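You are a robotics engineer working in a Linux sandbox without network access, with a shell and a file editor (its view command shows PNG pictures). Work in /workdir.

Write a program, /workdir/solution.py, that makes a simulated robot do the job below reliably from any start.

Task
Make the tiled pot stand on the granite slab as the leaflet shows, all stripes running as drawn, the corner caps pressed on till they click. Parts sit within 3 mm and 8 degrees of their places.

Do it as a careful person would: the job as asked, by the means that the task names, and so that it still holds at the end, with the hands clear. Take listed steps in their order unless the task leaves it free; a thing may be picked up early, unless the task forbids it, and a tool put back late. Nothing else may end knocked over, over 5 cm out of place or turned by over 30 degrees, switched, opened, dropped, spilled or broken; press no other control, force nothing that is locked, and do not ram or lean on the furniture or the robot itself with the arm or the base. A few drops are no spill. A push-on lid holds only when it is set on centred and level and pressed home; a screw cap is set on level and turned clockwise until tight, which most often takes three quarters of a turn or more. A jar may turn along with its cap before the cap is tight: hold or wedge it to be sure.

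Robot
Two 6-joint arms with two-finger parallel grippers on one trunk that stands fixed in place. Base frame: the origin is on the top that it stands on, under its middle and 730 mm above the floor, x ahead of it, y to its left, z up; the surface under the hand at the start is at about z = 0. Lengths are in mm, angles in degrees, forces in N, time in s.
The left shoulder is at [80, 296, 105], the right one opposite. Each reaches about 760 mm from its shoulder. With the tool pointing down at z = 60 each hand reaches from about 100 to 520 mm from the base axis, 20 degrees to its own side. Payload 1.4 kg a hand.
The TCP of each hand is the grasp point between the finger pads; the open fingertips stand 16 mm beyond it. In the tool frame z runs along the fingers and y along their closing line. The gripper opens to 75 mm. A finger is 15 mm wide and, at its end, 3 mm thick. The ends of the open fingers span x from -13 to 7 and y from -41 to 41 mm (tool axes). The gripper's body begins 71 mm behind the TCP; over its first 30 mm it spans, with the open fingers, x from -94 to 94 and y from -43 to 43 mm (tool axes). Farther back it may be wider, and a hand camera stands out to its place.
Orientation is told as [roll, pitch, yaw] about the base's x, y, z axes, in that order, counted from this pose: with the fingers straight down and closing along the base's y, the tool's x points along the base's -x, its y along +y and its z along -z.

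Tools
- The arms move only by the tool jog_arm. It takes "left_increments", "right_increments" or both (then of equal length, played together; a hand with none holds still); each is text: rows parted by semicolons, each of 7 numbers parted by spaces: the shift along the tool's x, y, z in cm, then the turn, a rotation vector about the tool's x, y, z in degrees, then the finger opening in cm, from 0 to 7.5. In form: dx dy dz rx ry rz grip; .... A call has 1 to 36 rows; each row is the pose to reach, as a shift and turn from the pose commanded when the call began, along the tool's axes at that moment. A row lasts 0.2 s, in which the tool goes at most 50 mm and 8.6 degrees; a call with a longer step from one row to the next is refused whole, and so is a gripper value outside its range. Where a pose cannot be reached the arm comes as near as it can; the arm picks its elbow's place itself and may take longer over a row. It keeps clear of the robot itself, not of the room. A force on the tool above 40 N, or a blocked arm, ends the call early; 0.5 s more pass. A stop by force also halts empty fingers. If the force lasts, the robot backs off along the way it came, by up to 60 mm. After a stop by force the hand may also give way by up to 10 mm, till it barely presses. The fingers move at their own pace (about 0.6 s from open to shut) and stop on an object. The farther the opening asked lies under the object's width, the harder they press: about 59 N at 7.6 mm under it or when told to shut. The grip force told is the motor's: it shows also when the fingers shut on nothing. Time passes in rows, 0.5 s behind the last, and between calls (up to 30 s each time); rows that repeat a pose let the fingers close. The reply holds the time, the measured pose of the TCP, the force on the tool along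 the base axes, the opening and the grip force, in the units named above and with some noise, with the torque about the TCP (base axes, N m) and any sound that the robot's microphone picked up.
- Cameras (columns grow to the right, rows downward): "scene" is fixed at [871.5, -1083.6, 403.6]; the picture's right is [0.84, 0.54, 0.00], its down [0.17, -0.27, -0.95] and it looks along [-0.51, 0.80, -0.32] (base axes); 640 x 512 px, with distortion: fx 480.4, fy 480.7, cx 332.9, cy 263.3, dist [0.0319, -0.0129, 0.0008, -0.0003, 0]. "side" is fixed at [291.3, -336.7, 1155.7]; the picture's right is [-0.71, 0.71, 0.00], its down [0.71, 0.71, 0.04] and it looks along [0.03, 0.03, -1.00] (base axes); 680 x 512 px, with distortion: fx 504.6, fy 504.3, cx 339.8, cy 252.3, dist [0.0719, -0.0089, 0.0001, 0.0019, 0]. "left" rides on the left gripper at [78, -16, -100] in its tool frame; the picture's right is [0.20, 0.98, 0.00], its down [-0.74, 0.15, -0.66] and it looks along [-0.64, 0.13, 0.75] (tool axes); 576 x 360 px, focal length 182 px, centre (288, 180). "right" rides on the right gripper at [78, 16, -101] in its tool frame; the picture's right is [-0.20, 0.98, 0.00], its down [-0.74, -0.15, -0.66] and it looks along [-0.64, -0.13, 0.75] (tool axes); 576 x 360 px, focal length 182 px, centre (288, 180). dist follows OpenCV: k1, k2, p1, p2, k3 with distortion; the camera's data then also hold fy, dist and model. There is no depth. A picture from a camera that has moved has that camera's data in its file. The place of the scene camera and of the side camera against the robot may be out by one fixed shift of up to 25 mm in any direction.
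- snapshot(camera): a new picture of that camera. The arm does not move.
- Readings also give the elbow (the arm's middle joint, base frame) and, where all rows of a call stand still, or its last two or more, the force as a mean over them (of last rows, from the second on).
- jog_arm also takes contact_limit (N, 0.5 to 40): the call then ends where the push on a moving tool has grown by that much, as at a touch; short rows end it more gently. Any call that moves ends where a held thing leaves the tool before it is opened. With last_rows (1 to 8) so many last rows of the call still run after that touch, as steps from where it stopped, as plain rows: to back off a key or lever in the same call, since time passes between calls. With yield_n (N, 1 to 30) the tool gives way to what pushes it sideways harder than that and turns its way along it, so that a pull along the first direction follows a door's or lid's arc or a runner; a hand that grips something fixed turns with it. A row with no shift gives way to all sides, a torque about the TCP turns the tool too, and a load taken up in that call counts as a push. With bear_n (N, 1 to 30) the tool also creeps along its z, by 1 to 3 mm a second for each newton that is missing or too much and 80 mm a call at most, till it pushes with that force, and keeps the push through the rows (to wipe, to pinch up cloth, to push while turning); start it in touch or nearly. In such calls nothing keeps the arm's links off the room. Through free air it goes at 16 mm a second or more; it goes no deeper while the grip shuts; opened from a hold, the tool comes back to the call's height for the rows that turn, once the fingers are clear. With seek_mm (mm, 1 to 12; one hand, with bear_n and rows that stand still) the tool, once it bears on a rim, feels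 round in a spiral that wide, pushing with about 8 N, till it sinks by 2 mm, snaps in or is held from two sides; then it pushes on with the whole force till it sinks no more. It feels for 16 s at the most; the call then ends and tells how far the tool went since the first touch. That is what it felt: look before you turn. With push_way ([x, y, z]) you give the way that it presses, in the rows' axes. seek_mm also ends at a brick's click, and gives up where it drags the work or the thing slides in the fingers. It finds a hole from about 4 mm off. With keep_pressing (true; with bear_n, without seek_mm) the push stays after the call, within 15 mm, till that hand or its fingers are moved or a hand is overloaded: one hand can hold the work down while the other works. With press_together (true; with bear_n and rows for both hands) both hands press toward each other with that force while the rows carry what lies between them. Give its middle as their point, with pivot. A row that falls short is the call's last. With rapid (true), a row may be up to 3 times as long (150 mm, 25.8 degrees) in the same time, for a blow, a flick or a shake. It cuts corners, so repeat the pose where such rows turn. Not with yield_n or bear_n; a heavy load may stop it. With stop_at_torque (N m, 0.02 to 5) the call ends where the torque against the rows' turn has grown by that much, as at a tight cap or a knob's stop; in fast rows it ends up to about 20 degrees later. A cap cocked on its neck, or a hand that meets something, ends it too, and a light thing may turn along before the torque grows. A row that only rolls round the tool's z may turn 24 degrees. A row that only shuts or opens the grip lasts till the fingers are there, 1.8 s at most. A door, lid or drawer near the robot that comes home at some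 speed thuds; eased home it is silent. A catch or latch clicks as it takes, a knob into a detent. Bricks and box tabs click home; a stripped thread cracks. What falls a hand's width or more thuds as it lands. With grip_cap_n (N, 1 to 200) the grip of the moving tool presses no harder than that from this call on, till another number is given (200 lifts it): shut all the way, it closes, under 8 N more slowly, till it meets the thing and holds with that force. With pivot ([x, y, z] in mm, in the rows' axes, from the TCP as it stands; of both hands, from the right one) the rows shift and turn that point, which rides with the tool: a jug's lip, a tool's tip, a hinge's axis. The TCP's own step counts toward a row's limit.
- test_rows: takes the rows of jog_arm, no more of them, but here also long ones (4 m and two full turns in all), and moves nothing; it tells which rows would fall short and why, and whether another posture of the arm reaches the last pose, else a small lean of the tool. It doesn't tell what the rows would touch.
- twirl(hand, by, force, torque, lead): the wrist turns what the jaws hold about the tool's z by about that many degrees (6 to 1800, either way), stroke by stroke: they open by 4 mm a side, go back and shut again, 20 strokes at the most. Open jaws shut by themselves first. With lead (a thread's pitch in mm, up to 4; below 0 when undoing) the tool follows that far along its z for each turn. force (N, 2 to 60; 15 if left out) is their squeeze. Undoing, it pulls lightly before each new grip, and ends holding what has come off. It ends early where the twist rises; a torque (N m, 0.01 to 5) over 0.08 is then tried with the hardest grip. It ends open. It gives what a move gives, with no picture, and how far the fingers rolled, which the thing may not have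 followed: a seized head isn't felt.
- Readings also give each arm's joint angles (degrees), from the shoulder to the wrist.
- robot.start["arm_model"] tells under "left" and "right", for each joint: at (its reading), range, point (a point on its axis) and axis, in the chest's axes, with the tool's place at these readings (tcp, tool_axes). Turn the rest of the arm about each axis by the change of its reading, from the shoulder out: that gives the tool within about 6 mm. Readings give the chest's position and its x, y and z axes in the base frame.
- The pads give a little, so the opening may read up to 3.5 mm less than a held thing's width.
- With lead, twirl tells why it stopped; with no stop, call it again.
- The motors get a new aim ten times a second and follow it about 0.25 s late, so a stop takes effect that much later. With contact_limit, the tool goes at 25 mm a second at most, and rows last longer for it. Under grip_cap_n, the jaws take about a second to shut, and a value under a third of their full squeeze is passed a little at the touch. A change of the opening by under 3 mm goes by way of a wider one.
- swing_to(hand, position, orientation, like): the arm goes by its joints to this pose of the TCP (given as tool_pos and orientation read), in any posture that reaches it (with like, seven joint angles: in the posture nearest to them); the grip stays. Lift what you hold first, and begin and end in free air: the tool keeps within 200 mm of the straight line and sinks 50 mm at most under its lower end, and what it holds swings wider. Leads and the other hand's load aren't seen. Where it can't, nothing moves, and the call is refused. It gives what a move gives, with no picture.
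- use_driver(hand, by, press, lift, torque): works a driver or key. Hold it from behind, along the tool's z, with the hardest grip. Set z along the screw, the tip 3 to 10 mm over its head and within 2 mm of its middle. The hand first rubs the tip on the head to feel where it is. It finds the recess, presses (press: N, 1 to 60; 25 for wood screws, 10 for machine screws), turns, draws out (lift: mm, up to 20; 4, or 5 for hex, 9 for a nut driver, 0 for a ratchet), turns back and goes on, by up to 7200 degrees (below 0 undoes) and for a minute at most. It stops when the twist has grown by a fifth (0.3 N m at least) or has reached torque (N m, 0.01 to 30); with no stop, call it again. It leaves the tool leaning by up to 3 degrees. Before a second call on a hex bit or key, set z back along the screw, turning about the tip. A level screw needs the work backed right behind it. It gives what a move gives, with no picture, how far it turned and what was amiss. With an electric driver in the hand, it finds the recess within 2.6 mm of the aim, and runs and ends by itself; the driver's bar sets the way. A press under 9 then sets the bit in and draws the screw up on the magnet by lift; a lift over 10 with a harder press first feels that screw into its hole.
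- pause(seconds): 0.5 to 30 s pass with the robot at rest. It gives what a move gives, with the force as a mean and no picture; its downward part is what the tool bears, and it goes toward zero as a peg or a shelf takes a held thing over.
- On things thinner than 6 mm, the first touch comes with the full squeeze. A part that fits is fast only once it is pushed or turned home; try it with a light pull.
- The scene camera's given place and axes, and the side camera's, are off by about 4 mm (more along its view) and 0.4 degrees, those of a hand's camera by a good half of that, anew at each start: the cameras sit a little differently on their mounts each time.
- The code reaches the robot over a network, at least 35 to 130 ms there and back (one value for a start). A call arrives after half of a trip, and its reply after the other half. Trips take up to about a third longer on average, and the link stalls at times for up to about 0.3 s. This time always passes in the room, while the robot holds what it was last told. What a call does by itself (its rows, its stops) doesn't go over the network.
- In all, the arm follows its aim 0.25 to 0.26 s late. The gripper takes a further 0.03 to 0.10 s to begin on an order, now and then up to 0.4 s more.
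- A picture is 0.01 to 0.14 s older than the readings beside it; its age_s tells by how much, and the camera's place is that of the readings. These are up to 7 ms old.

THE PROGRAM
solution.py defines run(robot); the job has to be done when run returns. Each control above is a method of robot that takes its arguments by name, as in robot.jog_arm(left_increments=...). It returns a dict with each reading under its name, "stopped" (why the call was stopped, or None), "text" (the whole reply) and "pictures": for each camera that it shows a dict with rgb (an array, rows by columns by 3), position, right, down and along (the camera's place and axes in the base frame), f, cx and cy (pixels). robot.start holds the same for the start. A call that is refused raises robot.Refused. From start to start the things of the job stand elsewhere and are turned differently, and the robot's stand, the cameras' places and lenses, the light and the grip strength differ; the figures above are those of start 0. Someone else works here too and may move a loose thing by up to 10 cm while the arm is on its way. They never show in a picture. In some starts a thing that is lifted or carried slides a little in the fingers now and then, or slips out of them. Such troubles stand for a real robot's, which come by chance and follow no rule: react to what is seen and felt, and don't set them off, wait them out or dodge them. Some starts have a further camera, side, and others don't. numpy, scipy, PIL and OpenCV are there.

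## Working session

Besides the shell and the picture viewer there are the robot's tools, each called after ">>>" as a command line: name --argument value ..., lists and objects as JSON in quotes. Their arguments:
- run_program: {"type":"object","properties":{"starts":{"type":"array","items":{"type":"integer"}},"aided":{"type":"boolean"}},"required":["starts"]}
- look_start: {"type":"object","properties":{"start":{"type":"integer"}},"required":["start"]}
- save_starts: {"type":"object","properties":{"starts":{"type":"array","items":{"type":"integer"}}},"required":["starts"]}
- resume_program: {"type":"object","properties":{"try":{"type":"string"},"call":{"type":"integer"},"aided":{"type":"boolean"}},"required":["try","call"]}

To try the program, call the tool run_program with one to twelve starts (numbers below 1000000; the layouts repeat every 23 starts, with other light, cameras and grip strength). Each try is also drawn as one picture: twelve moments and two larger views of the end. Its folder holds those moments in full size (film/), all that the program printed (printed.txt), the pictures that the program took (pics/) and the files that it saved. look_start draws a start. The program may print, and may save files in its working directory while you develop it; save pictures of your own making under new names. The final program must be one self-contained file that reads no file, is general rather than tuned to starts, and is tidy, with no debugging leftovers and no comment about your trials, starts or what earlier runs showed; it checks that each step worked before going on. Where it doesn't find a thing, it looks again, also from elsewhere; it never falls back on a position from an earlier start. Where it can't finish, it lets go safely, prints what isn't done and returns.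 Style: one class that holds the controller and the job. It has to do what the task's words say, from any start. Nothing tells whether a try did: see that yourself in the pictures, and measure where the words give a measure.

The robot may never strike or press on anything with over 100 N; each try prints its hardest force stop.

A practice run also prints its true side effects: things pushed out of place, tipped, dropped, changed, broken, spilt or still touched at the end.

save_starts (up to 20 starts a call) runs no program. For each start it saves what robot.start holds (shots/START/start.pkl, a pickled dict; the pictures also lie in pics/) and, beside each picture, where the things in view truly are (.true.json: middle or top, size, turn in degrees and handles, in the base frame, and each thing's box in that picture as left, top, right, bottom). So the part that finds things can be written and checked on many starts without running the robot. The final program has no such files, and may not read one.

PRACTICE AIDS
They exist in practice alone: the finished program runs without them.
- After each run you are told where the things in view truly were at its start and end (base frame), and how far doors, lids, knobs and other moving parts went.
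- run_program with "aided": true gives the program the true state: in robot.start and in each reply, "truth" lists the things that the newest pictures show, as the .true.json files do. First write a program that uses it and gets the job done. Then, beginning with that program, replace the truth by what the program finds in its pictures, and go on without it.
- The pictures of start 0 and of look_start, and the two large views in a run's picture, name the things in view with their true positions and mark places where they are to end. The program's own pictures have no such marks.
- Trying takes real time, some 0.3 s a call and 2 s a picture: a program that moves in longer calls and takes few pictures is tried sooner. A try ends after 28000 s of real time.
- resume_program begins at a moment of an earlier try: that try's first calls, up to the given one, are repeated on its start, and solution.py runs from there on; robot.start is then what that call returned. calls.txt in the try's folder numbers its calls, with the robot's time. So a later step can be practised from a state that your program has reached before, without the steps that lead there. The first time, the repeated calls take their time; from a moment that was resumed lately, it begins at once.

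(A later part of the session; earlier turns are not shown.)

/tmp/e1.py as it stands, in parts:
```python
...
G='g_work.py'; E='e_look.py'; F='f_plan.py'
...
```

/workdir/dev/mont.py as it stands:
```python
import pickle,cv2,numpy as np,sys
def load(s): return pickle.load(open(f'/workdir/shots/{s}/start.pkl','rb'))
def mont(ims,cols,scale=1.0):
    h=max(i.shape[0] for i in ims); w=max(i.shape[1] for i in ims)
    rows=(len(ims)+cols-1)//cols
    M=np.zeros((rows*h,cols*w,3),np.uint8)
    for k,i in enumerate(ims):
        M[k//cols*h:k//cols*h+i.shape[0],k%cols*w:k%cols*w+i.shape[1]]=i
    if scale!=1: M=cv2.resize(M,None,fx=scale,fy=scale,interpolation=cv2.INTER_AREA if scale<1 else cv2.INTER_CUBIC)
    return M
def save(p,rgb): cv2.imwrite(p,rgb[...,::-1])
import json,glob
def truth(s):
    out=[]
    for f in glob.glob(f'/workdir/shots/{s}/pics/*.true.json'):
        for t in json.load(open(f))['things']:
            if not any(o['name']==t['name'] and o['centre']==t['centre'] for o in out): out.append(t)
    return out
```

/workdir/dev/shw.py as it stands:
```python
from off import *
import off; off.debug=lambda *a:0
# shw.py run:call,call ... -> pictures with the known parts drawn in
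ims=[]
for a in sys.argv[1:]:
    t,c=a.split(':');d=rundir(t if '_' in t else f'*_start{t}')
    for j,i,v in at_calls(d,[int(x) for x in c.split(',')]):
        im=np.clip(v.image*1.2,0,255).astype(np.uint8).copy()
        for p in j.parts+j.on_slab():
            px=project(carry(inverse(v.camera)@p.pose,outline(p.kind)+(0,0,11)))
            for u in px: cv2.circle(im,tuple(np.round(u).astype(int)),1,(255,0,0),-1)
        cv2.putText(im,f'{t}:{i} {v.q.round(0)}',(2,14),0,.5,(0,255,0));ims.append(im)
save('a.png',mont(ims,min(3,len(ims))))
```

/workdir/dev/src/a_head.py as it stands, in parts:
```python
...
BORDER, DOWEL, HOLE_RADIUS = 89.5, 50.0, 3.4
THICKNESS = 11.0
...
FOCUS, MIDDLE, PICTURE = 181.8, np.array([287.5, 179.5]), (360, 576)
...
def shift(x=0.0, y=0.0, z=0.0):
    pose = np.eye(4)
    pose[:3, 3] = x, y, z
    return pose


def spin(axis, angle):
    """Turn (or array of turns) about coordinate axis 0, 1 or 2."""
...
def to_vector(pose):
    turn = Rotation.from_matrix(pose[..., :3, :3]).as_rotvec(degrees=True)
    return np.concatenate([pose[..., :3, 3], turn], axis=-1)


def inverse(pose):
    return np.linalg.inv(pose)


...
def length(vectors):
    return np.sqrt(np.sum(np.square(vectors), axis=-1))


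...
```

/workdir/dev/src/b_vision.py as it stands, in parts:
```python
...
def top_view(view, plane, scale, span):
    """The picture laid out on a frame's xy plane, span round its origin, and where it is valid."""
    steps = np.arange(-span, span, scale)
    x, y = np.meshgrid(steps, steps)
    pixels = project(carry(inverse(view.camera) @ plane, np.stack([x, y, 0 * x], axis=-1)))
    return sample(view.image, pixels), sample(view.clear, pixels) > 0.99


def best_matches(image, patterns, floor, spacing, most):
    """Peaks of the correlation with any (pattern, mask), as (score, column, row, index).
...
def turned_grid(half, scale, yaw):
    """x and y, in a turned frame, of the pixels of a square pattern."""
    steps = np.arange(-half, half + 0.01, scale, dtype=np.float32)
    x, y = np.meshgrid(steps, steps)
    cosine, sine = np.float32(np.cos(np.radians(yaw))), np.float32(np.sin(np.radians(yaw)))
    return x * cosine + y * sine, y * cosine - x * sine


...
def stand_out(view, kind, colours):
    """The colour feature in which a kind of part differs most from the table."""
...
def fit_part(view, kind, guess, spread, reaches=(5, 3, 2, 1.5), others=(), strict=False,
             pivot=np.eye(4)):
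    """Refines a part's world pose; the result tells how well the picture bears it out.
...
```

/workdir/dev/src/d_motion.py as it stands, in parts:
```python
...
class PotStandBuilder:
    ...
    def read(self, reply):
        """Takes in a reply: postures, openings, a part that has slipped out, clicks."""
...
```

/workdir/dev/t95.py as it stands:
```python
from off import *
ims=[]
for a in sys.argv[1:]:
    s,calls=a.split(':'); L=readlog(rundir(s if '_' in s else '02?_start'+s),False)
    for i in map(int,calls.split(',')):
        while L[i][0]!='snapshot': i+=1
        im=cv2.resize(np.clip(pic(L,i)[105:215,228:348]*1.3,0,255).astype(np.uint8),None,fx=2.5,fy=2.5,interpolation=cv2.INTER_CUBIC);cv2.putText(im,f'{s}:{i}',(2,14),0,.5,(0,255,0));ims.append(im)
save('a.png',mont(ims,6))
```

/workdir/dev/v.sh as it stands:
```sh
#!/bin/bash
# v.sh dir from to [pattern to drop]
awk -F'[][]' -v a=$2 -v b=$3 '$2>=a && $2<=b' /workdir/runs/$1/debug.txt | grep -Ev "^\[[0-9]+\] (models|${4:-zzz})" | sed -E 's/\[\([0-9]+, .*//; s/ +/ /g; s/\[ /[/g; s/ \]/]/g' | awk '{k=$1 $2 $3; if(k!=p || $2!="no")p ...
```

```bash
cd /workdir/dev; cat > t113.py <<'E'
from off import *
import off; off.debug=lambda *a:0
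D=pickle.load(open('strips.pkl','rb'))
H=[np.eye(4),shift(z=4.9)@spin(1,3.6),shift(z=4.9)@spin(1,-3.6),shift(z=8)]
for d,i,tag,place,v,others in D:
    goal=v.slab@place
    bad=d.endswith('243') and length((goal)[:2,3]-(239,-149))<25
    R=[fit_part(v,'strip',goal@h,(1.0,1.0,0.3,0.3,0.15,0.5),(4,2.5,1.5),others) for h in H]
    F=fit_part(v,'strip',goal,(2,2,2.5,3,3,2),(6,4,2.5,1.5),others)
    off_=to_vector(inverse(goal)@F.pose)
    sh=np.array([r.share for r in R]); offs=np.array([length(to_vector(inverse(goal@h)@r.pose)[:3]) for r,h in zip(R,H)])
    if bad or sh[1:].max()>sh[0]-0.02: print(d,i,tag,'BAD' if bad else '   ',sh,offs,'free',off_[[2,4]],round(F.share,2),'eye',(inverse(goal)@v.camera)[:3,3].round())
E
time python3 t113.py
```

```text
020_start108 183 new     [0.67 0.75 0.56 0.56] [0.29 5.88 0.35 4.77] free [1.37 0.65] 0.7 eye [-114.   19.  108.]
020_start108 264 new     [0.84 0.82 0.51 0.52] [0.75 3.36 0.82 2.77] free [2.18 1.63] 0.76 eye [-97.  21. 119.]
020_start108 304 old     [0.95 0.92 0.94 0.87] [0.66 3.43 3.59 6.14] free [0.58 0.79] 0.95 eye [  39. -193.  277.]
020_start108 304 old     [0.92 0.96 0.75 0.84] [0.53 2.64 1.82 3.69] free [-0.   -2.29] 0.95 eye [-104. -128.  277.]
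021_start124 166 new     [0.84 0.91 0.62 0.78] [1.09 2.41 0.98 1.72] free [4.3  2.45] 0.89 eye [-78.  14. 144.]
021_start124 202 new     [0.9  0.69 0.92 0.74] [0.88 0.76 4.53 4.06] free [ 2.51 -1.16] 0.91 eye [101. -14. 123.]
021_start124 223 new     [0.78 0.81 0.56 0.52] [1.9  5.3  0.5  3.88] free [0.08 0.11] 0.78 eye [-113.   16.  106.]
021_start124 395 old     [0.66 0.66 0.63 0.68] [1.53 6.72 5.41 9.65] free [2.9  1.86] 0.83 eye [  38. -232.  197.]
023_start194 157 new     [0.76 0.87 0.6  0.69] [1.15 3.07 0.54 2.31] free [2.36 1.  ] 0.8 eye [-81.  13. 142.]
025_start234 415 old     [0.83 0.83 0.85 0.84] [1.99 2.34 1.4  2.46] free [1.05 1.82] 0.83 eye [128.  88. 318.]
025_start234 415 old     [0.88 0.89 0.86 0.82] [0.28 3.2  3.22 5.27] free [ 1.56 -1.89] 0.88 eye [  -2. -217.  318.]
025_start234 415 old     [0.67 0.62 0.65 0.73] [4.36 3.57 3.6  3.04] free [ 4.03 -0.39] 0.7 eye [  2.  38. 318.]
025_start234 415 old     [0.92 0.9  0.84 0.8 ] [0.43 2.17 3.34 4.28] free [-0.31 -3.26] 0.88 eye [-128.   91.  318.]
025_start235 525 old     [0.78 0.72 0.77 0.67] [3.8  3.56 3.41 3.22] free [ 2.16 -1.93] 0.77 eye [ 54. -11. 281.]
025_start235 525 old     [0.49 0.68 0.6  0.56] [0.53 3.21 4.08 5.5 ] free [5.98 1.96] 0.8 eye [  54. -190.  281.]
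025_start236 211 new     [0.86 0.9  0.6  0.65] [0.74 2.93 0.43 4.03] free [-2.09 -0.86] 0.87 eye [-78.  18. 142.]
025_start236 233 new     [0.73 0.77 0.59 0.64] [0.38 3.64 0.55 3.11] free [6.11 2.93] 0.83 eye [-98.  22. 127.]
025_start236 295 new     [0.92 0.91 0.79 0.83] [1.12 1.52 0.46 0.79] free [-0.83 -0.17] 0.92 eye [-53.  15. 156.]
025_start236 477 old     [0.6  0.6  0.73 0.6 ] [1.69 2.89 5.35 6.61] free [ 2.84 -0.56] 0.91 eye [-127. -125.  245.]
025_start236 477 old     [0.64 0.8  0.58 0.74] [1.38 5.28 4.98 6.99] free [2.37 1.46] 0.79 eye [-35. 217. 245.]
025_start236 479 old     [0.85 0.86 0.8  0.  ] [0.26 6.33 2.37 0.  ] free [ 1.01 -0.56] 0.74 eye [-169. -137.  208.]
025_start236 479 old     [0.74 0.61 0.81 0.72] [1.63 4.42 7.5  8.84] free [ 0.42 -0.87] 0.88 eye [-47. 259. 208.]
025_start238 185 new     [0.73 0.48 0.71 0.56] [0.41 0.4  3.78 3.42] free [-0.23  0.35] 0.73 eye [ 98.  18. 128.]
025_start238 204 new     [0.88 0.63 0.89 0.75] [0.51 0.54 3.69 3.11] free [ 3.78 -1.83] 0.92 eye [ 97.  16. 126.]
025_start238 233 new     [0.8  0.54 0.83 0.58] [1.42 0.34 4.84 4.12] free [ 0.69 -0.73] 0.83 eye [111.  17. 109.]
025_start238 413 old     [0.81 0.87 0.8  0.71] [0.28 1.52 2.39 3.27] free [-2.51 -5.85] 0.93 eye [-73. -69. 275.]
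025_start238 413 old     [0.73 0.65 0.72 0.65] [3.2  2.22 2.15 1.85] free [-0.01  3.41] 0.74 eye [ 20. -16. 275.]
025_start238 419 old     [0.64 0.71 0.89 0.82] [0.95 4.42 6.   6.03] free [-0.66  2.26] 0.84 eye [203.  58. 227.]
025_start238 419 old     [0.75 0.67 0.67 0.8 ] [ 1.96  5.    7.22 10.06] free [2.96 1.54] 0.89 eye [ 31. 293. 227.]
025_start239 160 new     [0.72 0.78 0.57 0.64] [1.36 1.95 1.35 1.24] free [4.87 3.4 ] 0.77 eye [-78.  12. 146.]
025_start239 196 new     [0.74 0.57 0.8  0.63] [1.13 0.61 4.27 3.59] free [ 2.56 -0.76] 0.77 eye [101. -11. 126.]
025_start239 369 old     [0.94 0.96 0.65 0.81] [0.96 3.03 3.02 3.99] free [ 3.86 -2.51] 0.76 eye [-72.  91. 233.]
025_start239 369 old     [0.7  0.58 0.83 0.64] [1.1  6.37 5.58 8.94] free [0.51 0.67] 0.81 eye [  72. -270.  233.]
025_start239 369 old     [0.55 0.64 0.5  0.6 ] [0.21 2.4  4.89 7.61] free [ 1.47 -0.8 ] 0.86 eye [-181. -162.  233.]
025_start239 371 old     [0.9  0.84 0.91 0.74] [0.4  3.26 2.65 4.6 ] free [4.24 0.65] 0.73 eye [  35. -123.  213.]
025_start239 371 old     [0.92 0.91 0.18 0.19] [0.95 2.76 0.83 1.93] free [-0.05  0.91] 0.91 eye [ -34. -124.  213.]
025_start240 152 new     [0.85 0.89 0.66 0.73] [1.26 2.5  1.01 1.72] free [4.85 2.85] 0.88 eye [-83.  13. 148.]
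025_start240 235 new     [0.33 0.59 0.64 0.53] [2.09 1.79 3.96 2.81] free [2.45 0.32] 0.98 eye [119. -13. 113.]
025_start240 241 new     [0.77 0.65 0.83 0.7 ] [1.65 0.64 3.2  2.48] free [ 2.97 -0.21] 0.83 eye [ 97.  22. 137.]
025_start240 450 old     [0.79 0.77 0.77 0.79] [2.41 1.76 2.35 2.41] free [ 1.35 -1.21] 0.8 eye [-77.  13. 260.]
025_start240 450 old     [0.64 0.63 0.67 0.57] [1.23 3.25 5.01 5.82] free [ 2.43 -0.98] 0.84 eye [ -77. -166.  260.]
025_start240 450 old     [0.88 0.76 0.93 0.8 ] [0.36 2.79 4.04 5.35] free [ 3.86 -1.28] 0.81 eye [  77. -166.  260.]
025_start241 192 new     [0.68 0.54 0.87 0.65] [0.4  0.57 3.79 3.37] free [-0.72  1.26] 0.78 eye [ 99.  19. 126.]
025_start241 215 new     [0.9  0.68 0.9  0.74] [0.89 0.68 4.31 4.07] free [ 1.17 -0.11] 0.89 eye [101.  13. 123.]
025_start242 216 new     [0.96 0.79 0.96 0.82] [0.6  0.48 4.07 3.49] free [ 1.9  -1.17] 0.99 eye [101. -15. 123.]
025_start242 399 old     [0.66 0.65 0.64 0.72] [2.57 4.53 5.92 8.09] free [5.16 1.95] 0.81 eye [ 24. 210. 234.]
025_start242 401 old     [0.71 0.64 0.68 0.81] [2.45 1.81 1.72 2.26] free [2.41 0.95] 0.8 eye [ 83. -12. 246.]
025_start242 401 old     [0.62 0.58 0.61 0.79] [2.54 5.53 5.05 7.67] free [4.58 2.07] 0.81 eye [  78. -172.  246.]
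025_start243 153 new BAD [0.66 0.72 0.61 0.59] [2.34 0.72 3.55 0.35] free [4.27 3.69] 0.7 eye [-78.  19. 145.]
025_start243 155 new BAD [0.8  0.97 0.78 0.93] [1.26 1.24 1.57 2.77] free [ 9.27 -0.23] 0.76 eye [ 36.  74. 166.]
025_start243 158 new BAD [0.77 0.99 0.74 0.92] [1.39 1.29 1.54 2.82] free [7.95 1.48] 0.57 eye [ 36.  70. 146.]
025_start243 170 old BAD [0. 0. 0. 0.] [0. 0. 0. 0.] free [0. 0.] 0.0 eye [-73.   9. 133.]
025_start243 177 new     [0.89 0.93 0.65 0.78] [0.53 4.14 0.69 4.06] free [0.93 0.39] 0.89 eye [-101.   16.  126.]
025_start243 177 old BAD [0.   0.   0.   0.88] [0.   0.   0.   0.96] free [-0.  0.] 0.0 eye [-74.  11. 126.]
025_start243 194 old BAD [0.69 0.91 0.32 0.6 ] [0.83 0.81 0.15 1.73] free [ 3.07 -0.18] 0.73 eye [107.  10. 126.]
025_start243 201 old BAD [0.83 0.75 0.54 0.75] [0.7  0.61 4.46 3.73] free [ 4.48 -1.03] 0.9 eye [108.  13. 126.]
025_start243 211 old BAD [0.39 0.99 0.3  0.3 ] [2.07 1.19 0.54 2.71] free [ 0.08 -1.42] 0.39 eye [ -79. -159.  154.]
025_start243 211 old     [0. 0. 0. 0.] [0. 0. 0. 0.] free [0. 0.] 0.0 eye [ 70.  11. 154.]
025_start243 211 old     [1.   1.   0.92 0.78] [0.27 4.76 6.07 8.08] free [0.17 0.52] 1.0 eye [-70. 168. 154.]
025_start243 218 new     [0.78 0.78 0.7  0.66] [1.17 1.51 1.28 1.02] free [-0.55 -1.27] 0.83 eye [-78.  16. 141.]
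025_start243 218 old BAD [0.4  0.99 0.28 0.3 ] [1.98 1.06 1.67 3.18] free [ 0.23 -1.67] 0.39 eye [ -78. -163.  141.]
025_start243 218 old     [0. 0. 0. 0.] [0. 0. 0. 0.] free [ 0. -0.] 0.0 eye [ 73.  12. 141.]
025_start243 434 old BAD [0.86 0.98 0.76 0.79] [2.77 0.84 3.2  3.76] free [4.95 3.9 ] 0.99 eye [-105.   16.  204.]
025_start243 434 old     [0.98 0.98 0.75 0.75] [0.74 1.95 0.72 2.24] free [ 0.98 -0.41] 0.65 eye [-106.  -16.  204.]
025_start243 434 old     [0.94 0.79 0.96 0.78] [0.62 4.36 5.49 8.13] free [0.17 1.6 ] 0.62 eye [106. 195. 204.]
025_start243 436 old BAD [0.44 0.96 0.49 0.96] [1.27 0.8  2.67 1.54] free [-2.61 -9.51] 0.4 eye [  54. -188.  286.]
025_start243 436 old     [0.76 0.8  0.76 0.78] [2.8  3.62 1.95 4.48] free [0.18 2.78] 0.8 eye [ 99. 143. 286.]
025_start243 436 old     [0.9  0.91 0.76 0.82] [0.98 0.94 0.99 1.14] free [ 0.63 -0.15] 0.9 eye [-99.  36. 286.]
025_start243 436 old     [0.88 0.73 0.87 0.84] [0.35 0.62 1.06 0.77] free [0.93 4.5 ] 0.63 eye [ 54.  -9. 286.]
025_start243 438 old BAD [0.71 0.89 0.75 0.7 ] [1.41 0.92 1.01 2.12] free [5.77 0.24] 0.8 eye [ 18.  94. 192.]
025_start245 154 new     [0.87 0.7  0.93 0.78] [1.13 1.09 1.77 1.56] free [-0.23  0.03] 0.88 eye [ 74. -15. 143.]
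025_start245 198 new     [0.75 0.9  0.54 0.63] [1.17 3.08 0.7  2.68] free [0.93 0.54] 0.71 eye [-94.  16. 128.]
025_start245 229 new     [0.92 0.92 0.8  0.8 ] [0.84 4.23 0.5  3.63] free [2.3  0.99] 0.93 eye [-97.  15. 124.]
025_start245 448 old     [0.66 0.66 0.65 0.7 ] [1.21 6.58 7.14 9.08] free [ 1.19 -0.86] 0.87 eye [-135. -240.  231.]
025_start246 267 new     [0.87 0.93 0.59 0.  ] [0.37 4.92 0.91 0.  ] free [ 0.54 -0.59] 0.8 eye [-102.   19.  128.]
025_start246 286 new     [0.78 0.77 0.46 0.59] [1.42 3.18 0.53 3.54] free [3.05 0.67] 0.78 eye [-102.   19.  128.]
025_start251 188 new     [0.83 0.88 0.64 0.8 ] [0.52 4.97 0.69 4.28] free [ 1.42 -0.02] 0.82 eye [-106.   16.  127.]
025_start251 407 old     [0.87 0.89 0.78 0.86] [0.17 2.65 1.78 3.66] free [ 0.37 -2.09] 0.93 eye [-103.   76.  247.]
025_start251 407 old     [0.53 0.62 0.87 0.78] [1.44 5.57 2.98 5.8 ] free [ 3.37 -0.6 ] 0.8 eye [  13. -193.  247.]
025_start251 407 old     [0.9  0.71 0.91 0.46] [0.12 2.23 3.28 4.32] free [-0.25  0.06] 0.91 eye [103. 103. 247.]
025_start251 410 old     [0.91 0.92 0.76 0.87] [0.24 2.92 2.05 4.76] free [ 0.6  -2.31] 0.89 eye [-145.   86.  250.]
025_start251 412 old     [0.59 0.   0.65 0.69] [3.69 0.   5.42 7.4 ] free [1.77 0.02] 0.84 eye [-138.  197.  243.]
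025_start251 412 old     [0.66 0.62 0.64 0.78] [0.96 5.32 5.83 7.03] free [ 2.2  -0.82] 0.84 eye [-107. -227.  243.]
025_start251 414 old     [0.69 0.75 0.68 0.77] [1.54 6.52 7.71 9.03] free [ 1.49 -1.42] 0.8 eye [-144.  194.  191.]
025_start251 414 old     [0.81 0.79 0.59 1.  ] [2.25 6.82 4.42 7.89] free [ 1.93 -2.07] 0.86 eye [-104. -233.  191.]
025_start251 425 new     [0.62 0.56 0.73 0.55] [1.91 5.29 3.76 5.9 ] free [ 3.83 -0.9 ] 0.79 eye [  11. -190.  247.]
real	0m10.906s
user	0m11.061s
sys	0m0.044s
```

```bash
cd /workdir/dev; cat > t114.py <<'E'
from off import *
import off; off.debug=lambda *a:0
D=pickle.load(open('strips.pkl','rb'))
def find_hole(view, top):
    scale,span=0.5,22
    im,valid=top_view(view,top,scale,span)
    r=np.hypot(*turned_grid(7,scale,0))
    disc=np.float32(r<HOLE_RADIUS-0.4);disc/=disc.sum()
    ring=np.float32((r>4.8)&(r<6.8));ring/=ring.sum()
    f=lambda a,k:cv2.filter2D(a,-1,k)
    wood=f(im,ring)
    var=lambda k:np.maximum((f(im*im,k)-2*wood*f(im,k)+wood*wood).sum(2),0)
    score=(np.sqrt(var(disc))-1.5*np.sqrt(var(ring)))/(length(wood)+5)
    ok=(f(np.float32(valid),ring)>0.9)&(stand_out(view,'strip',wood)>0.01)
    x,y=turned_grid(span,scale,0);x=x[:-1,:-1];y=y[:-1,:-1]
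    score=np.where(ok&(np.hypot(x,y)<14),score,-1)
    k=np.unravel_index(score.argmax(),score.shape)
    w=np.maximum(score-0.6*score.max(),0)*(np.hypot(x-x[k],y-y[k])<3)+1e-12
    return np.array([np.average(x,weights=w),np.average(y,weights=w)]),score.max(),im*valid[...,None]
rows=[];ims=[]
for d,i,tag,place,v,others in D:
    goal=v.slab@place
    bad=d.endswith('243') and length((goal)[:2,3]-(239,-149))<25
    for e in (1,-1):
        top=goal@shift(e*DOWEL,0,THICKNESS)
        eye=(inverse(top)@v.camera)[:3,3];s=-eye[:2]/eye[2]
        o,sc,im=find_hole(v,top)
        sharp=FOCUS/length(eye)*np.sqrt(eye[2]/length(eye))
        rows.append((bad and e==-1,sc,length(s),o@s/length(s),np.cross(s,o)/length(s),sharp,tag=='new'))
        if sc>0 and (bad or length(o)>2.2):
            print(d,i,tag,e,'BAD' if bad else '   ',np.array(rows[-1][1:6]))
            im=cv2.resize(np.clip(im*1.5,0,255).astype(np.uint8),None,fx=1.5,fy=1.5);cv2.circle(im,tuple(((o+22)*3).astype(int)),2,(0,255,0),-1);cv2.circle(im,(66,66),2,(255,0,0),-1);cv2.putText(im,f'{d[-3:]}:{i} {sc:.2f}',(2,12),0,.4,(0,255,0));ims.append(im)
R=np.array(rows,float);G=R[R[:,0]==0]
for lo,hi in ((-2,0),(0,.05),(.05,.1),(.1,.2),(.2,.4),(.4,9)):
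    g=G[(G[:,1]>lo)&(G[:,1]<=hi)];print(lo,hi,len(g),'along',g[:,3].mean().round(2),g[:,3].std().round(2),np.abs(g[:,3]).max().round(2),'perp',g[:,4].std().round(2),'sharp',np.median(g[:,5]).round(2),'new',g[:,6].sum())
save('a.png',mont(ims[:72],12))
E
time python3 t114.py 2>&1 | grep -v Deprec
```

```text
  rows.append((bad and e==-1,sc,length(s),o@s/length(s),np.cross(s,o)/length(s),sharp,tag=='new'))
021_start124 166 new 1     [ 0.16  0.97 -2.15 -9.98  0.83]
021_start124 202 new -1     [ 0.1   1.36 -0.38 -3.05  0.74]
023_start194 214 new 1     [0.53 0.7  1.98 2.84 1.45]
023_start194 214 new -1     [0.03 1.77 4.22 6.14 0.68]
025_start236 211 new 1     [ 0.46  0.99 -1.86 -1.64  0.83]
025_start236 295 new 1     [ 0.23  0.72  0.38 -9.44  0.92]
025_start238 168 new -1     [ 0.24  0.94 -2.56  2.6   0.84]
025_start240 152 new 1     [ 0.11  0.97 11.4  -7.63  0.8 ]
025_start240 190 new -1     [ 0.1   0.7   0.89 -2.9   0.88]
025_start240 235 new 1     [ 0.54  0.69  2.17 -3.33  1.34]
025_start240 235 new -1     [ 0.33  1.67  4.33 -3.81  0.66]
025_start240 448 old 1     [ 0.04  1.67 -0.42 -4.1   0.41]
025_start241 171 new -1     [ 0.37  0.71 -0.92  2.64  0.91]
025_start241 215 new -1     [ 0.18  1.35 -0.11  2.52  0.74]
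025_start242 195 new 1     [0.08 1.64 3.44 9.28 0.69]
025_start243 153 new 1 BAD [0.72 0.96 2.09 0.03 0.83]
025_start243 153 new -1 BAD [0.45 0.25 1.41 2.38 1.3 ]
025_start243 155 new 1 BAD [0.58 0.49 0.78 1.04 1.  ]
025_start243 155 new -1 BAD [ 0.65  0.73  3.72 -1.31  0.85]
025_start243 158 new 1 BAD [0.55 0.53 0.87 1.07 1.12]
025_start243 158 new -1 BAD [ 0.68  0.82  4.44 -1.38  0.92]
025_start243 194 old 1 BAD [0.24 0.5  2.07 1.88 1.34]
025_start243 201 old 1 BAD [ 0.6   0.52  0.5  -0.21  1.32]
025_start243 211 old 1 BAD [ 0.8   1.43  2.49 -0.5   0.55]
025_start243 218 old 1 BAD [ 0.8   1.59  2.78 -0.41  0.54]
025_start243 434 old 1 BAD [0.75 0.81 2.02 0.15 0.65]
025_start243 434 old -1 BAD [0.52 0.3  3.27 2.34 0.88]
025_start243 436 old 1 BAD [ 0.76  0.68  1.44 -0.45  0.5 ]
025_start243 436 old -1 BAD [ 0.79  0.78  7.27 -1.55  0.46]
025_start243 438 old 1 BAD [0.61 0.55 0.75 0.32 0.83]
025_start243 438 old -1 BAD [ 0.65  0.64  2.68 -0.37  0.78]
025_start245 154 new -1     [ 0.21  0.95  8.02 -8.83  0.85]
025_start246 400 new 1     [ 0.11  2.21 -0.2  -2.53  0.61]
-2 0 58 along -0.04 0.26 0.35 perp 0.23 sharp 0.51 new 5.0
0 0.05 2 along 1.9 2.32 4.22 perp 5.12 sharp 0.54 new 1.0
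0.05 0.1 2 along 1.72 1.72 3.44 perp 4.03 sharp 0.53 new 1.0
0.1 0.2 13 along 0.61 3.18 11.4 perp 3.34 sharp 0.61 new 7.0
0.2 0.4 96 along 0.16 1.14 8.02 perp 1.53 sharp 0.58 new 22.0
0.4 9 235 along 0.03 0.65 2.78 perp 0.58 sharp 0.72 new 89.0
real	0m4.261s
user	0m4.379s
sys	0m0.075s
```

View /workdir/dev/a.png

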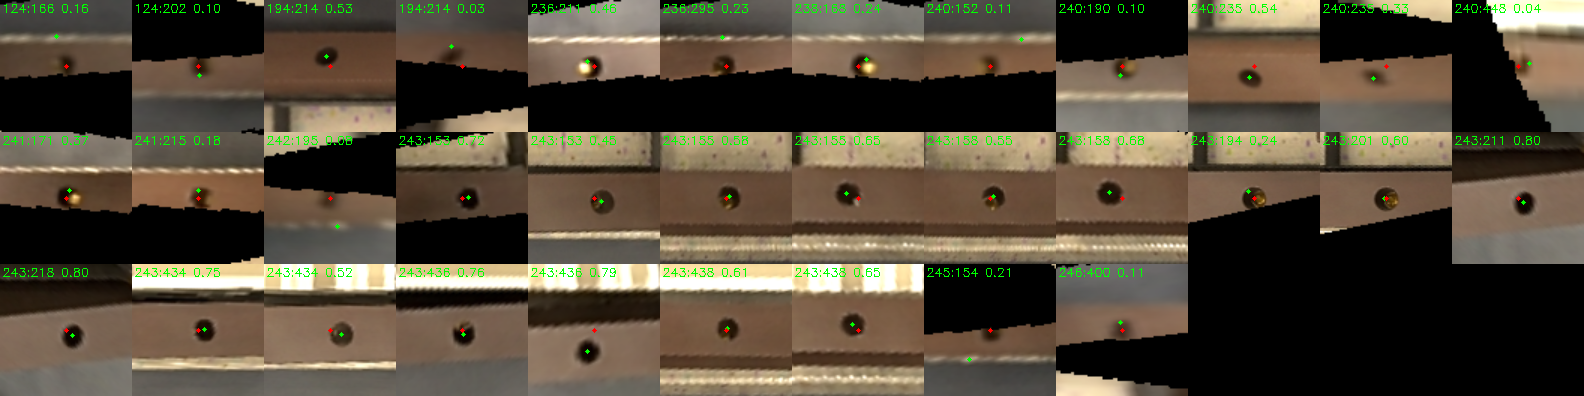

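```bash
cd /workdir/dev; python3 - <<'E'
s=open('t114.py').read()
a=s.index('def find_hole');b=s.index('rows=[]')
s=s[:a]+'''def find_hole(view, top):
    scale,span=0.5,20
    im,clear=top_view(view,top,scale,span)
    middle=slice(int((span-6)/scale),int((span+6)/scale))
    if clear[middle,middle].mean()<0.6: return np.zeros(2),-1,im
    wood=np.median(im[middle][clear[middle]],axis=0)
    contrast=np.float32(clear*np.minimum(length(im-wood)/(length(wood)+5),0.4))
    r=np.hypot(*turned_grid(7,scale,0))
    m=best_matches(contrast,[(np.clip(HOLE_RADIUS+1-r,0,2),np.float32(r<7))],0.0,9,1)
    sc,c,rw,_=m[0]
    RED.append(stand_out(view,'strip',wood))
    return scale*np.array([c,rw])-span,sc,im*clear[...,None]
RED=[]
'''+s[b:]
s=s.replace("((-2,0),(0,.05),(.05,.1),(.1,.2),(.2,.4),(.4,9))","((-2,0),(0,.6),(.6,.7),(.7,.8),(.8,.9),(.9,9))").replace("np.cross(s,o)","(s[0]*o[1]-s[1]*o[0])").replace("length(o)>2.2","length(o)>1.6 or sc<0.75").replace("g=G[(G[:,1]>lo)&(G[:,1]<=hi)];","g=G[(G[:,1]>lo)&(G[:,1]<=hi)];len(g) and ")
s+="\nprint(np.percentile(RED,(0,1,2,5,10,50))*10)"
open('t115.py','w').write(s)
E
python3 t115.py
```

```text
023_start194 214 new 1     [0.91 0.7  2.26 3.07 1.45]
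025_start234 209 new -1     [ 0.87  0.96 -1.35 -1.2   0.84]
025_start238 233 new 1     [ 0.73  0.64  0.48 -0.13  1.43]
025_start238 419 old -1     [ 0.68  1.2  -0.22 -0.97  0.43]
025_start239 367 old -1     [ 0.66  2.28 -0.46  0.19  0.35]
025_start240 235 new 1     [ 0.93  0.69  2.22 -3.65  1.34]
025_start240 235 new -1     [ 0.86  1.67  4.26 -3.18  0.66]
025_start242 401 old 1     [0.86 0.74 1.64 0.75 0.56]
025_start243 153 new 1 BAD [0.91 0.96 1.98 0.29 0.83]
025_start243 153 new -1 BAD [0.87 0.25 1.49 2.24 1.3 ]
025_start243 155 new 1 BAD [0.93 0.49 0.68 0.89 1.  ]
025_start243 155 new -1 BAD [ 0.89  0.73  3.63 -1.14  0.85]
025_start243 158 new 1 BAD [0.9  0.53 0.68 0.88 1.12]
025_start243 158 new -1 BAD [ 0.88  0.82  4.44 -1.66  0.92]
025_start243 194 old 1 BAD [ 0.88  0.5   0.49 -0.08  1.34]
025_start243 194 old -1 BAD [ 0.52  1.37 -8.29 -4.5   0.72]
025_start243 201 old 1 BAD [ 0.88  0.52  0.49 -0.11  1.32]
025_start243 211 old 1 BAD [ 0.94  1.43  2.42 -0.61  0.55]
025_start243 218 new 1     [ 0.57  0.99 -0.06  0.5   0.84]
025_start243 218 old 1 BAD [ 0.94  1.59  2.81 -0.34  0.54]
025_start243 434 old 1 BAD [0.94 0.81 1.99 0.21 0.65]
025_start243 434 old -1 BAD [0.91 0.3  3.08 1.94 0.88]
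025_start243 436 old 1 BAD [ 0.92  0.68  1.49 -0.53  0.5 ]
025_start243 436 old -1 BAD [ 0.91  0.78  7.1  -1.62  0.46]
025_start243 438 old 1 BAD [0.94 0.55 0.63 0.31 0.83]
025_start243 438 old -1 BAD [ 0.93  0.64  2.79 -0.44  0.78]
-2 0 57 along 0.0 0.0 0.0 perp 0.0 sharp 0.52 new 7.0
0 0.6 1 along -0.06 0.0 0.06 perp 0.0 sharp 0.84 new 1.0
0.6 0.7 2 along -0.34 0.12 0.46 perp 0.58 sharp 0.39 new 0.0
0.7 0.8 3 along -0.45 0.7 1.2 perp 0.36 sharp 1.39 new 3.0
0.8 0.9 107 along -0.01 0.7 4.26 perp 0.63 sharp 0.66 new 32.0
0.9 9 236 along 0.02 0.65 2.81 perp 0.56 sharp 0.68 new 82.0
[0.17 0.23 0.34 0.45 0.56 0.83]
```

View /workdir/dev/a.png

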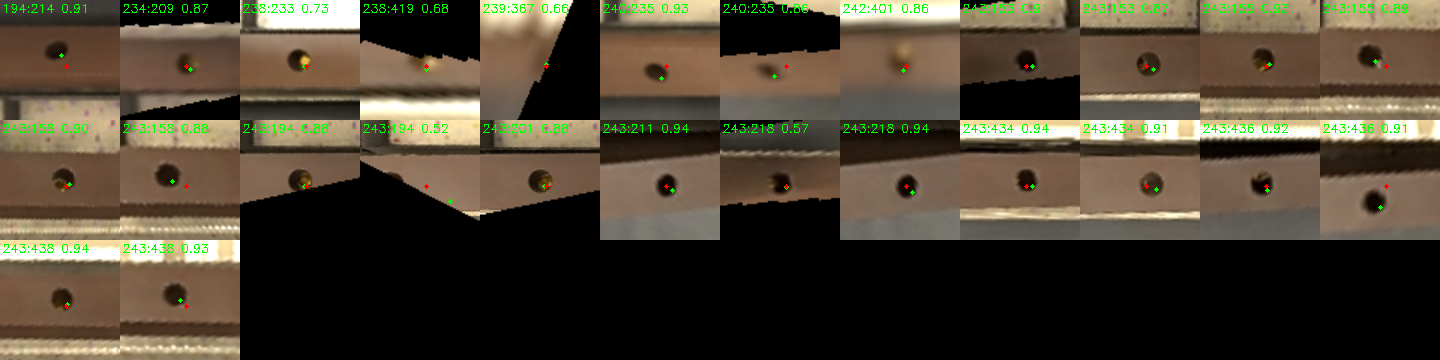

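```bash
cd /workdir/dev; grep -n -E "choose|spot|leaflet|shove|search" ../runs/025_start241/debug.txt | cut -c1-120 | tail -42; cat t106.py
```

```text
26:[61] leaflet 545.00 5.00 -44.00 0.67 0.33
27:[61] choose cap right [ 174.82 -126.96] tilt 12.00 3.61
51:[83] choose cap left [158.93  18.22] tilt 0.00 3.71
78:[106] choose cap left [326.25 -74.63] tilt 12.00 3.84
102:[128] choose cap left [ 292.33 -203.25] tilt 31.00 6.45
135:[153] choose strip left [197.49 251.64] tilt 12.00 3.12
158:[171] choose strip left [249.48 -78.06] tilt 12.00 3.61
189:[192] choose strip left [344.58 -26.83] tilt 12.00 4.00
220:[215] choose strip left [ 69.12 -86.46] tilt 12.00 4.39
248:[242] search centre left 12.30 6
249:[245] search centre left 5.94 7
250:[247] search centre left 4.84 7
251:[250] search centre left 2.66 8
252:[250] choose centre left [479.8  603.63] tilt 22.00 4.82
275:[272] choose grey left [331.52 355.51] tilt 0.00 2.90
298:[289] choose grey left [493.11 416.52] tilt 12.00 3.91
321:[311] choose grey left [602.8  203.78] tilt 31.00 6.13
344:[333] shove grey left [784.75 219.77] [-56.45  20.33   0.  ] 58.00 [ 0.    0.   13.37]
350:[343] shove grey left [777.44 220.48] [-56.2   21.01   0.  ] 58.00 [ 0.    0.   13.37]
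356:[353] shove grey left [767.07 226.28] [-96.97 111.8    0.  ] 58.00 [-35.51 -20.5    4.87]
361:[363] choose grey left [680.74 325.26] tilt 39.00 56.82
373:[378] spot [240. 390.]
376:[383] choose grey left [238.54 390.08] tilt 12.00 3.26
381:[390] search grey left 23.27 4
382:[390] choose grey left [236.04 389.48] tilt 12.00 3.26
387:[397] search grey left 21.78 4
388:[397] choose grey left [236.33 389.43] tilt 12.00 3.26
393:[404] search grey left 20.78 4
394:[404] choose grey left [236.28 389.78] tilt 12.00 3.25
399:[411] search grey left 22.71 4
400:[411] choose grey left [236.82 389.95] tilt 12.00 3.26
405:[418] search grey left 20.71 4
406:[418] choose grey left [235.88 389.6 ] tilt 12.00 3.26
411:[425] search grey left 21.30 4
412:[425] choose grey left [235.96 389.5 ] tilt 12.00 3.26
417:[432] search grey left 21.30 4
418:[432] choose grey left [236.17 389.74] tilt 12.00 3.26
423:[439] search grey left 20.72 4
424:[439] choose grey left [236.14 389.97] tilt 12.00 3.26
429:[446] search grey left 21.30 4
430:[446] choose grey left [236.04 389.38] tilt 12.00 3.26
435:[453] search grey left 21.31 4
# plan-only simulation over all layouts: python3 t106.py [src dir]
from off import *
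import off; off.debug=lambda *a:0
from multiprocessing import Pool
G=globals()
if len(sys.argv)>1 and sys.argv[1]!='-':
    exec(''.join(open(f).read() for f in sorted(glob.glob(sys.argv[1]+'/*.py'))),G)
debug=lambda *a:0
def one(d):
    s=int(d.split('start')[1]);j=state(d,states(d)[0]);j.__class__=G['PotStandBuilder'];e=state(d,'end');j.seen=np.maximum(j.seen,e.seen);j.footing=e.footing
    j.parts=[loose_part(k,P) for k,P in world_truth(s,j)]+[p for p in j.parts if p.kind=='cap']
    caps=[]
    for p in j.parts:
        if p.kind=='cap' and any(length((p.pose-c.pose)[:2,3])<25 for c in caps): p.kind='x'
        elif p.kind=='cap': caps.append(p)
    j.parts=[p for p in j.parts if p.kind!='x'];out=[];t0=time.time()
    def park():
        for a in j.arms: a.q=a.command=PARKED.copy();a.held=None;a.grip=60
    for kind in STEPS:
        for it in range(14):
            if not j.loose(kind) or not any(x.kind==kind for x in j.slots): break
            park();pk=j.choose_pick(kind)
            if pk is None:
                sh=j.choose_shove(j.loose(kind))
                if sh is None: out.append(f'STUCK {kind} {[p.pose[:2,3].round() for p in j.loose(kind)]}');j.parts=[p for p in j.parts if p.kind!=kind];break
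                arm,part,poke,move=sh;out.append(f'shove {kind} {part.pose[:2,3].round()} {move[:2].round()}')
                part.pose=shift(*move*(1-RUN_UP/length(move)))@part.pose;continue
            arm,part,g=pk;j.drop(part);arm.held=Record(kind=kind,pose=inverse(g),grasp=g);arm.grip=width(kind)-8
            arm.q=arm.command=hovering(arm,part.pose@g)
            c,pl=j.slot_costs(arm,kind,g[None])
            if np.isfinite(c[0]):
                slot,place=pl[0];goal=joints_for(arm,shift(z=CARRY_HEIGHT-SLAB_TOP)@j.slab@place@g)
                path=j.route(arm,goal)
                if path is None: out.append(f'NOROUTE {kind} {part.pose[:2,3].round()}')
                if c[0]>14: out.append(f'slot {kind} {c[0]:.0f}')
                j.fill(slot,place)
            else:
                spot=j.free_spot(arm,kind,[g]);out.append(f'via {kind}')
                if spot is None: out.append('NOSPOT');continue
                if j.route(arm,joints_for(arm,shift(z=34)@spot@g)) is None: out.append(f'NOROUTE-via {kind} {part.pose[:2,3].round()}')
                j.parts.append(loose_part(kind,spot))
        else: out.append('LOOP '+kind)
    return f'L{s%23} {d[-12:]} {time.time()-t0:.0f}s: '+'; '.join(out)
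D={}
for d in sorted(glob.glob('/workdir/runs/01[0-9]_*')+glob.glob('/workdir/runs/02[0-9]_*')):
    if states(d) and os.path.exists(d+'/state_end.pk'): D.setdefault(int(d.split('start')[1])%23,[]).append(d)
ls=[int(x) for x in sys.argv[2].split(',')] if len(sys.argv)>2 else sorted(D)
n=int(sys.argv[3]) if len(sys.argv)>3 else 1
print(len(D))
for r in Pool(2).imap(one,[d for l in ls for d in D[l][-n:]]): print(r,flush=True)
```

```bash
cd /workdir/dev; ./v.sh 025_start241 361 398; python3 shw.py 025_start241:380,385,390,393,397,400
```

```text
[363] part grey [-1.83 -3.12 1.22 -0.32 -0.27 2.73] z 1.22 0.99 0.97
[363] choose grey left [680.74 325.26] tilt 39.00 56.82
[366] part grey [0.05 -0.15 -1.31 0.32 0.11 -0.01] z -0.09 0.93 0.96
[368] descend [0.06 0.57 0.68 0.2 0.02 0.2] [0.14 0.65 0.62 0.9 0.58 0.18] [3.3 0.5 0.1]
[369] part grey [-0.7 -0.25 0.68 -0.11 0.07 -0.15] z 0.59 0.85 0.94
[369] pick miss [0.05 1.78 -2.4] [3.3 0.5 0.1]
[371] descend [0.08 0.63 0.75 0.65 0.01 -0.06] [0.17 0.96 0.99 1.01 0.59 0.29] [2. -0.5 -0.3]
[372] part grey [0.27 -0.09 0.16 0.02 -0.02 0.18] z 0.74 0.85 0.94
[372] pick miss [-1.27 0.16 -2.48] [2. -0.5 -0.3]
[374] descend [-0.13 -0.12 -0.71 -0.46 -0.18 0.03] [0.21 1.3 1.3 1.3 0.6 0.26] [2.6 0. 0.2]
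[375] part grey [-0.06 0.15 0.12 -0.06 0.05 -0.02] z 0.86 0.90 0.94
[375] pick miss [-0.51 -1.06 -0.8] [2.6 0. 0.2]
[376] closed 46.80
[378] spot [240. 390.]
[381] descend [-0.43 0.26 -0.63 -0.32 -0.47 -0.07] [0.14 0.58 0.91 1.05 0.5 0.28] [-1.9 -0.7 10.]
[382] opened 55.80 [0.09 -0.39 0.5]
[383] choose grey left [238.54 390.08] tilt 12.00 3.26
[385] part grey [1.46 -1.6 -0.83 -0.24 0.02 0.22] z -0.83 0.97 0.97
[386] descend [0.36 -0.38 -0.28 -0.58 0.38 0.48] [0.14 0.58 0.91 1.05 0.5 0.28] [-0.2 0.8 1.]
[387] part grey [-0.75 0.21 -0.03 -0.3 -0. -0.1] z -0.85 0.88 0.40
[387] near []
[390] search grey left 23.27 4
[390] choose grey left [236.04 389.48] tilt 12.00 3.26
[392] part grey [1.36 1.68 -0.28 0.32 -0.02 -0.39] z -0.58 0.98 0.97
[393] descend [-0.22 0.04 -0.39 -0.36 -0.12 -0.31] [0.34 0.37 0.76 0.73 0.71 0.54] [-0.2 0.5 1.1]
[394] part grey [0.33 0.67 -0.43 0.12 -0.07 0.04] z -1.01 0.90 0.34
[394] near []
[397] search grey left 21.78 4
[397] choose grey left [236.33 389.43] tilt 12.00 3.26
```

View /workdir/dev/a.png

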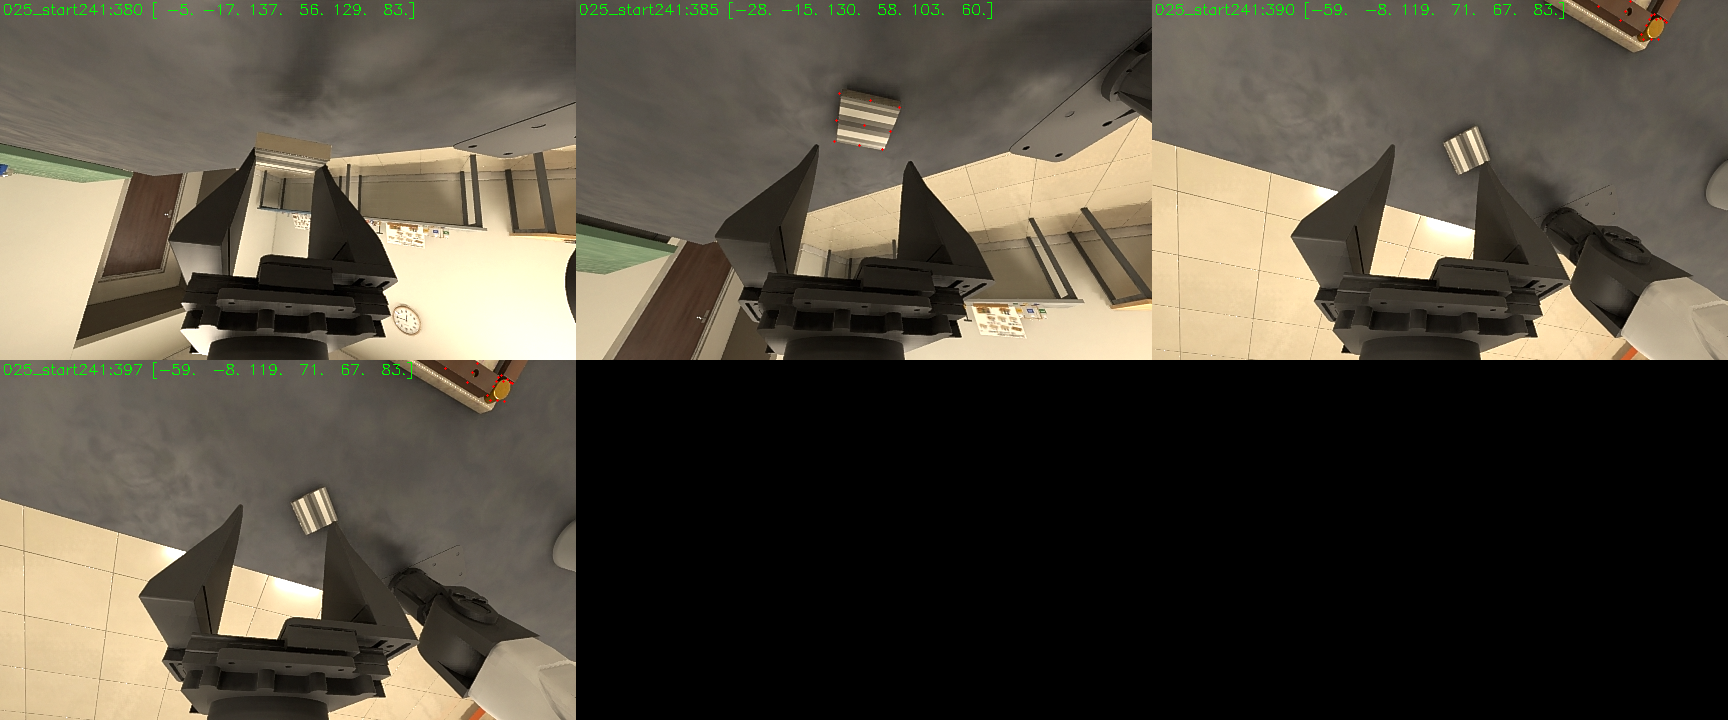

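```bash
cd /workdir/dev; python3 t95.py 241:385,387,392,394
```

```text
(no output)
```

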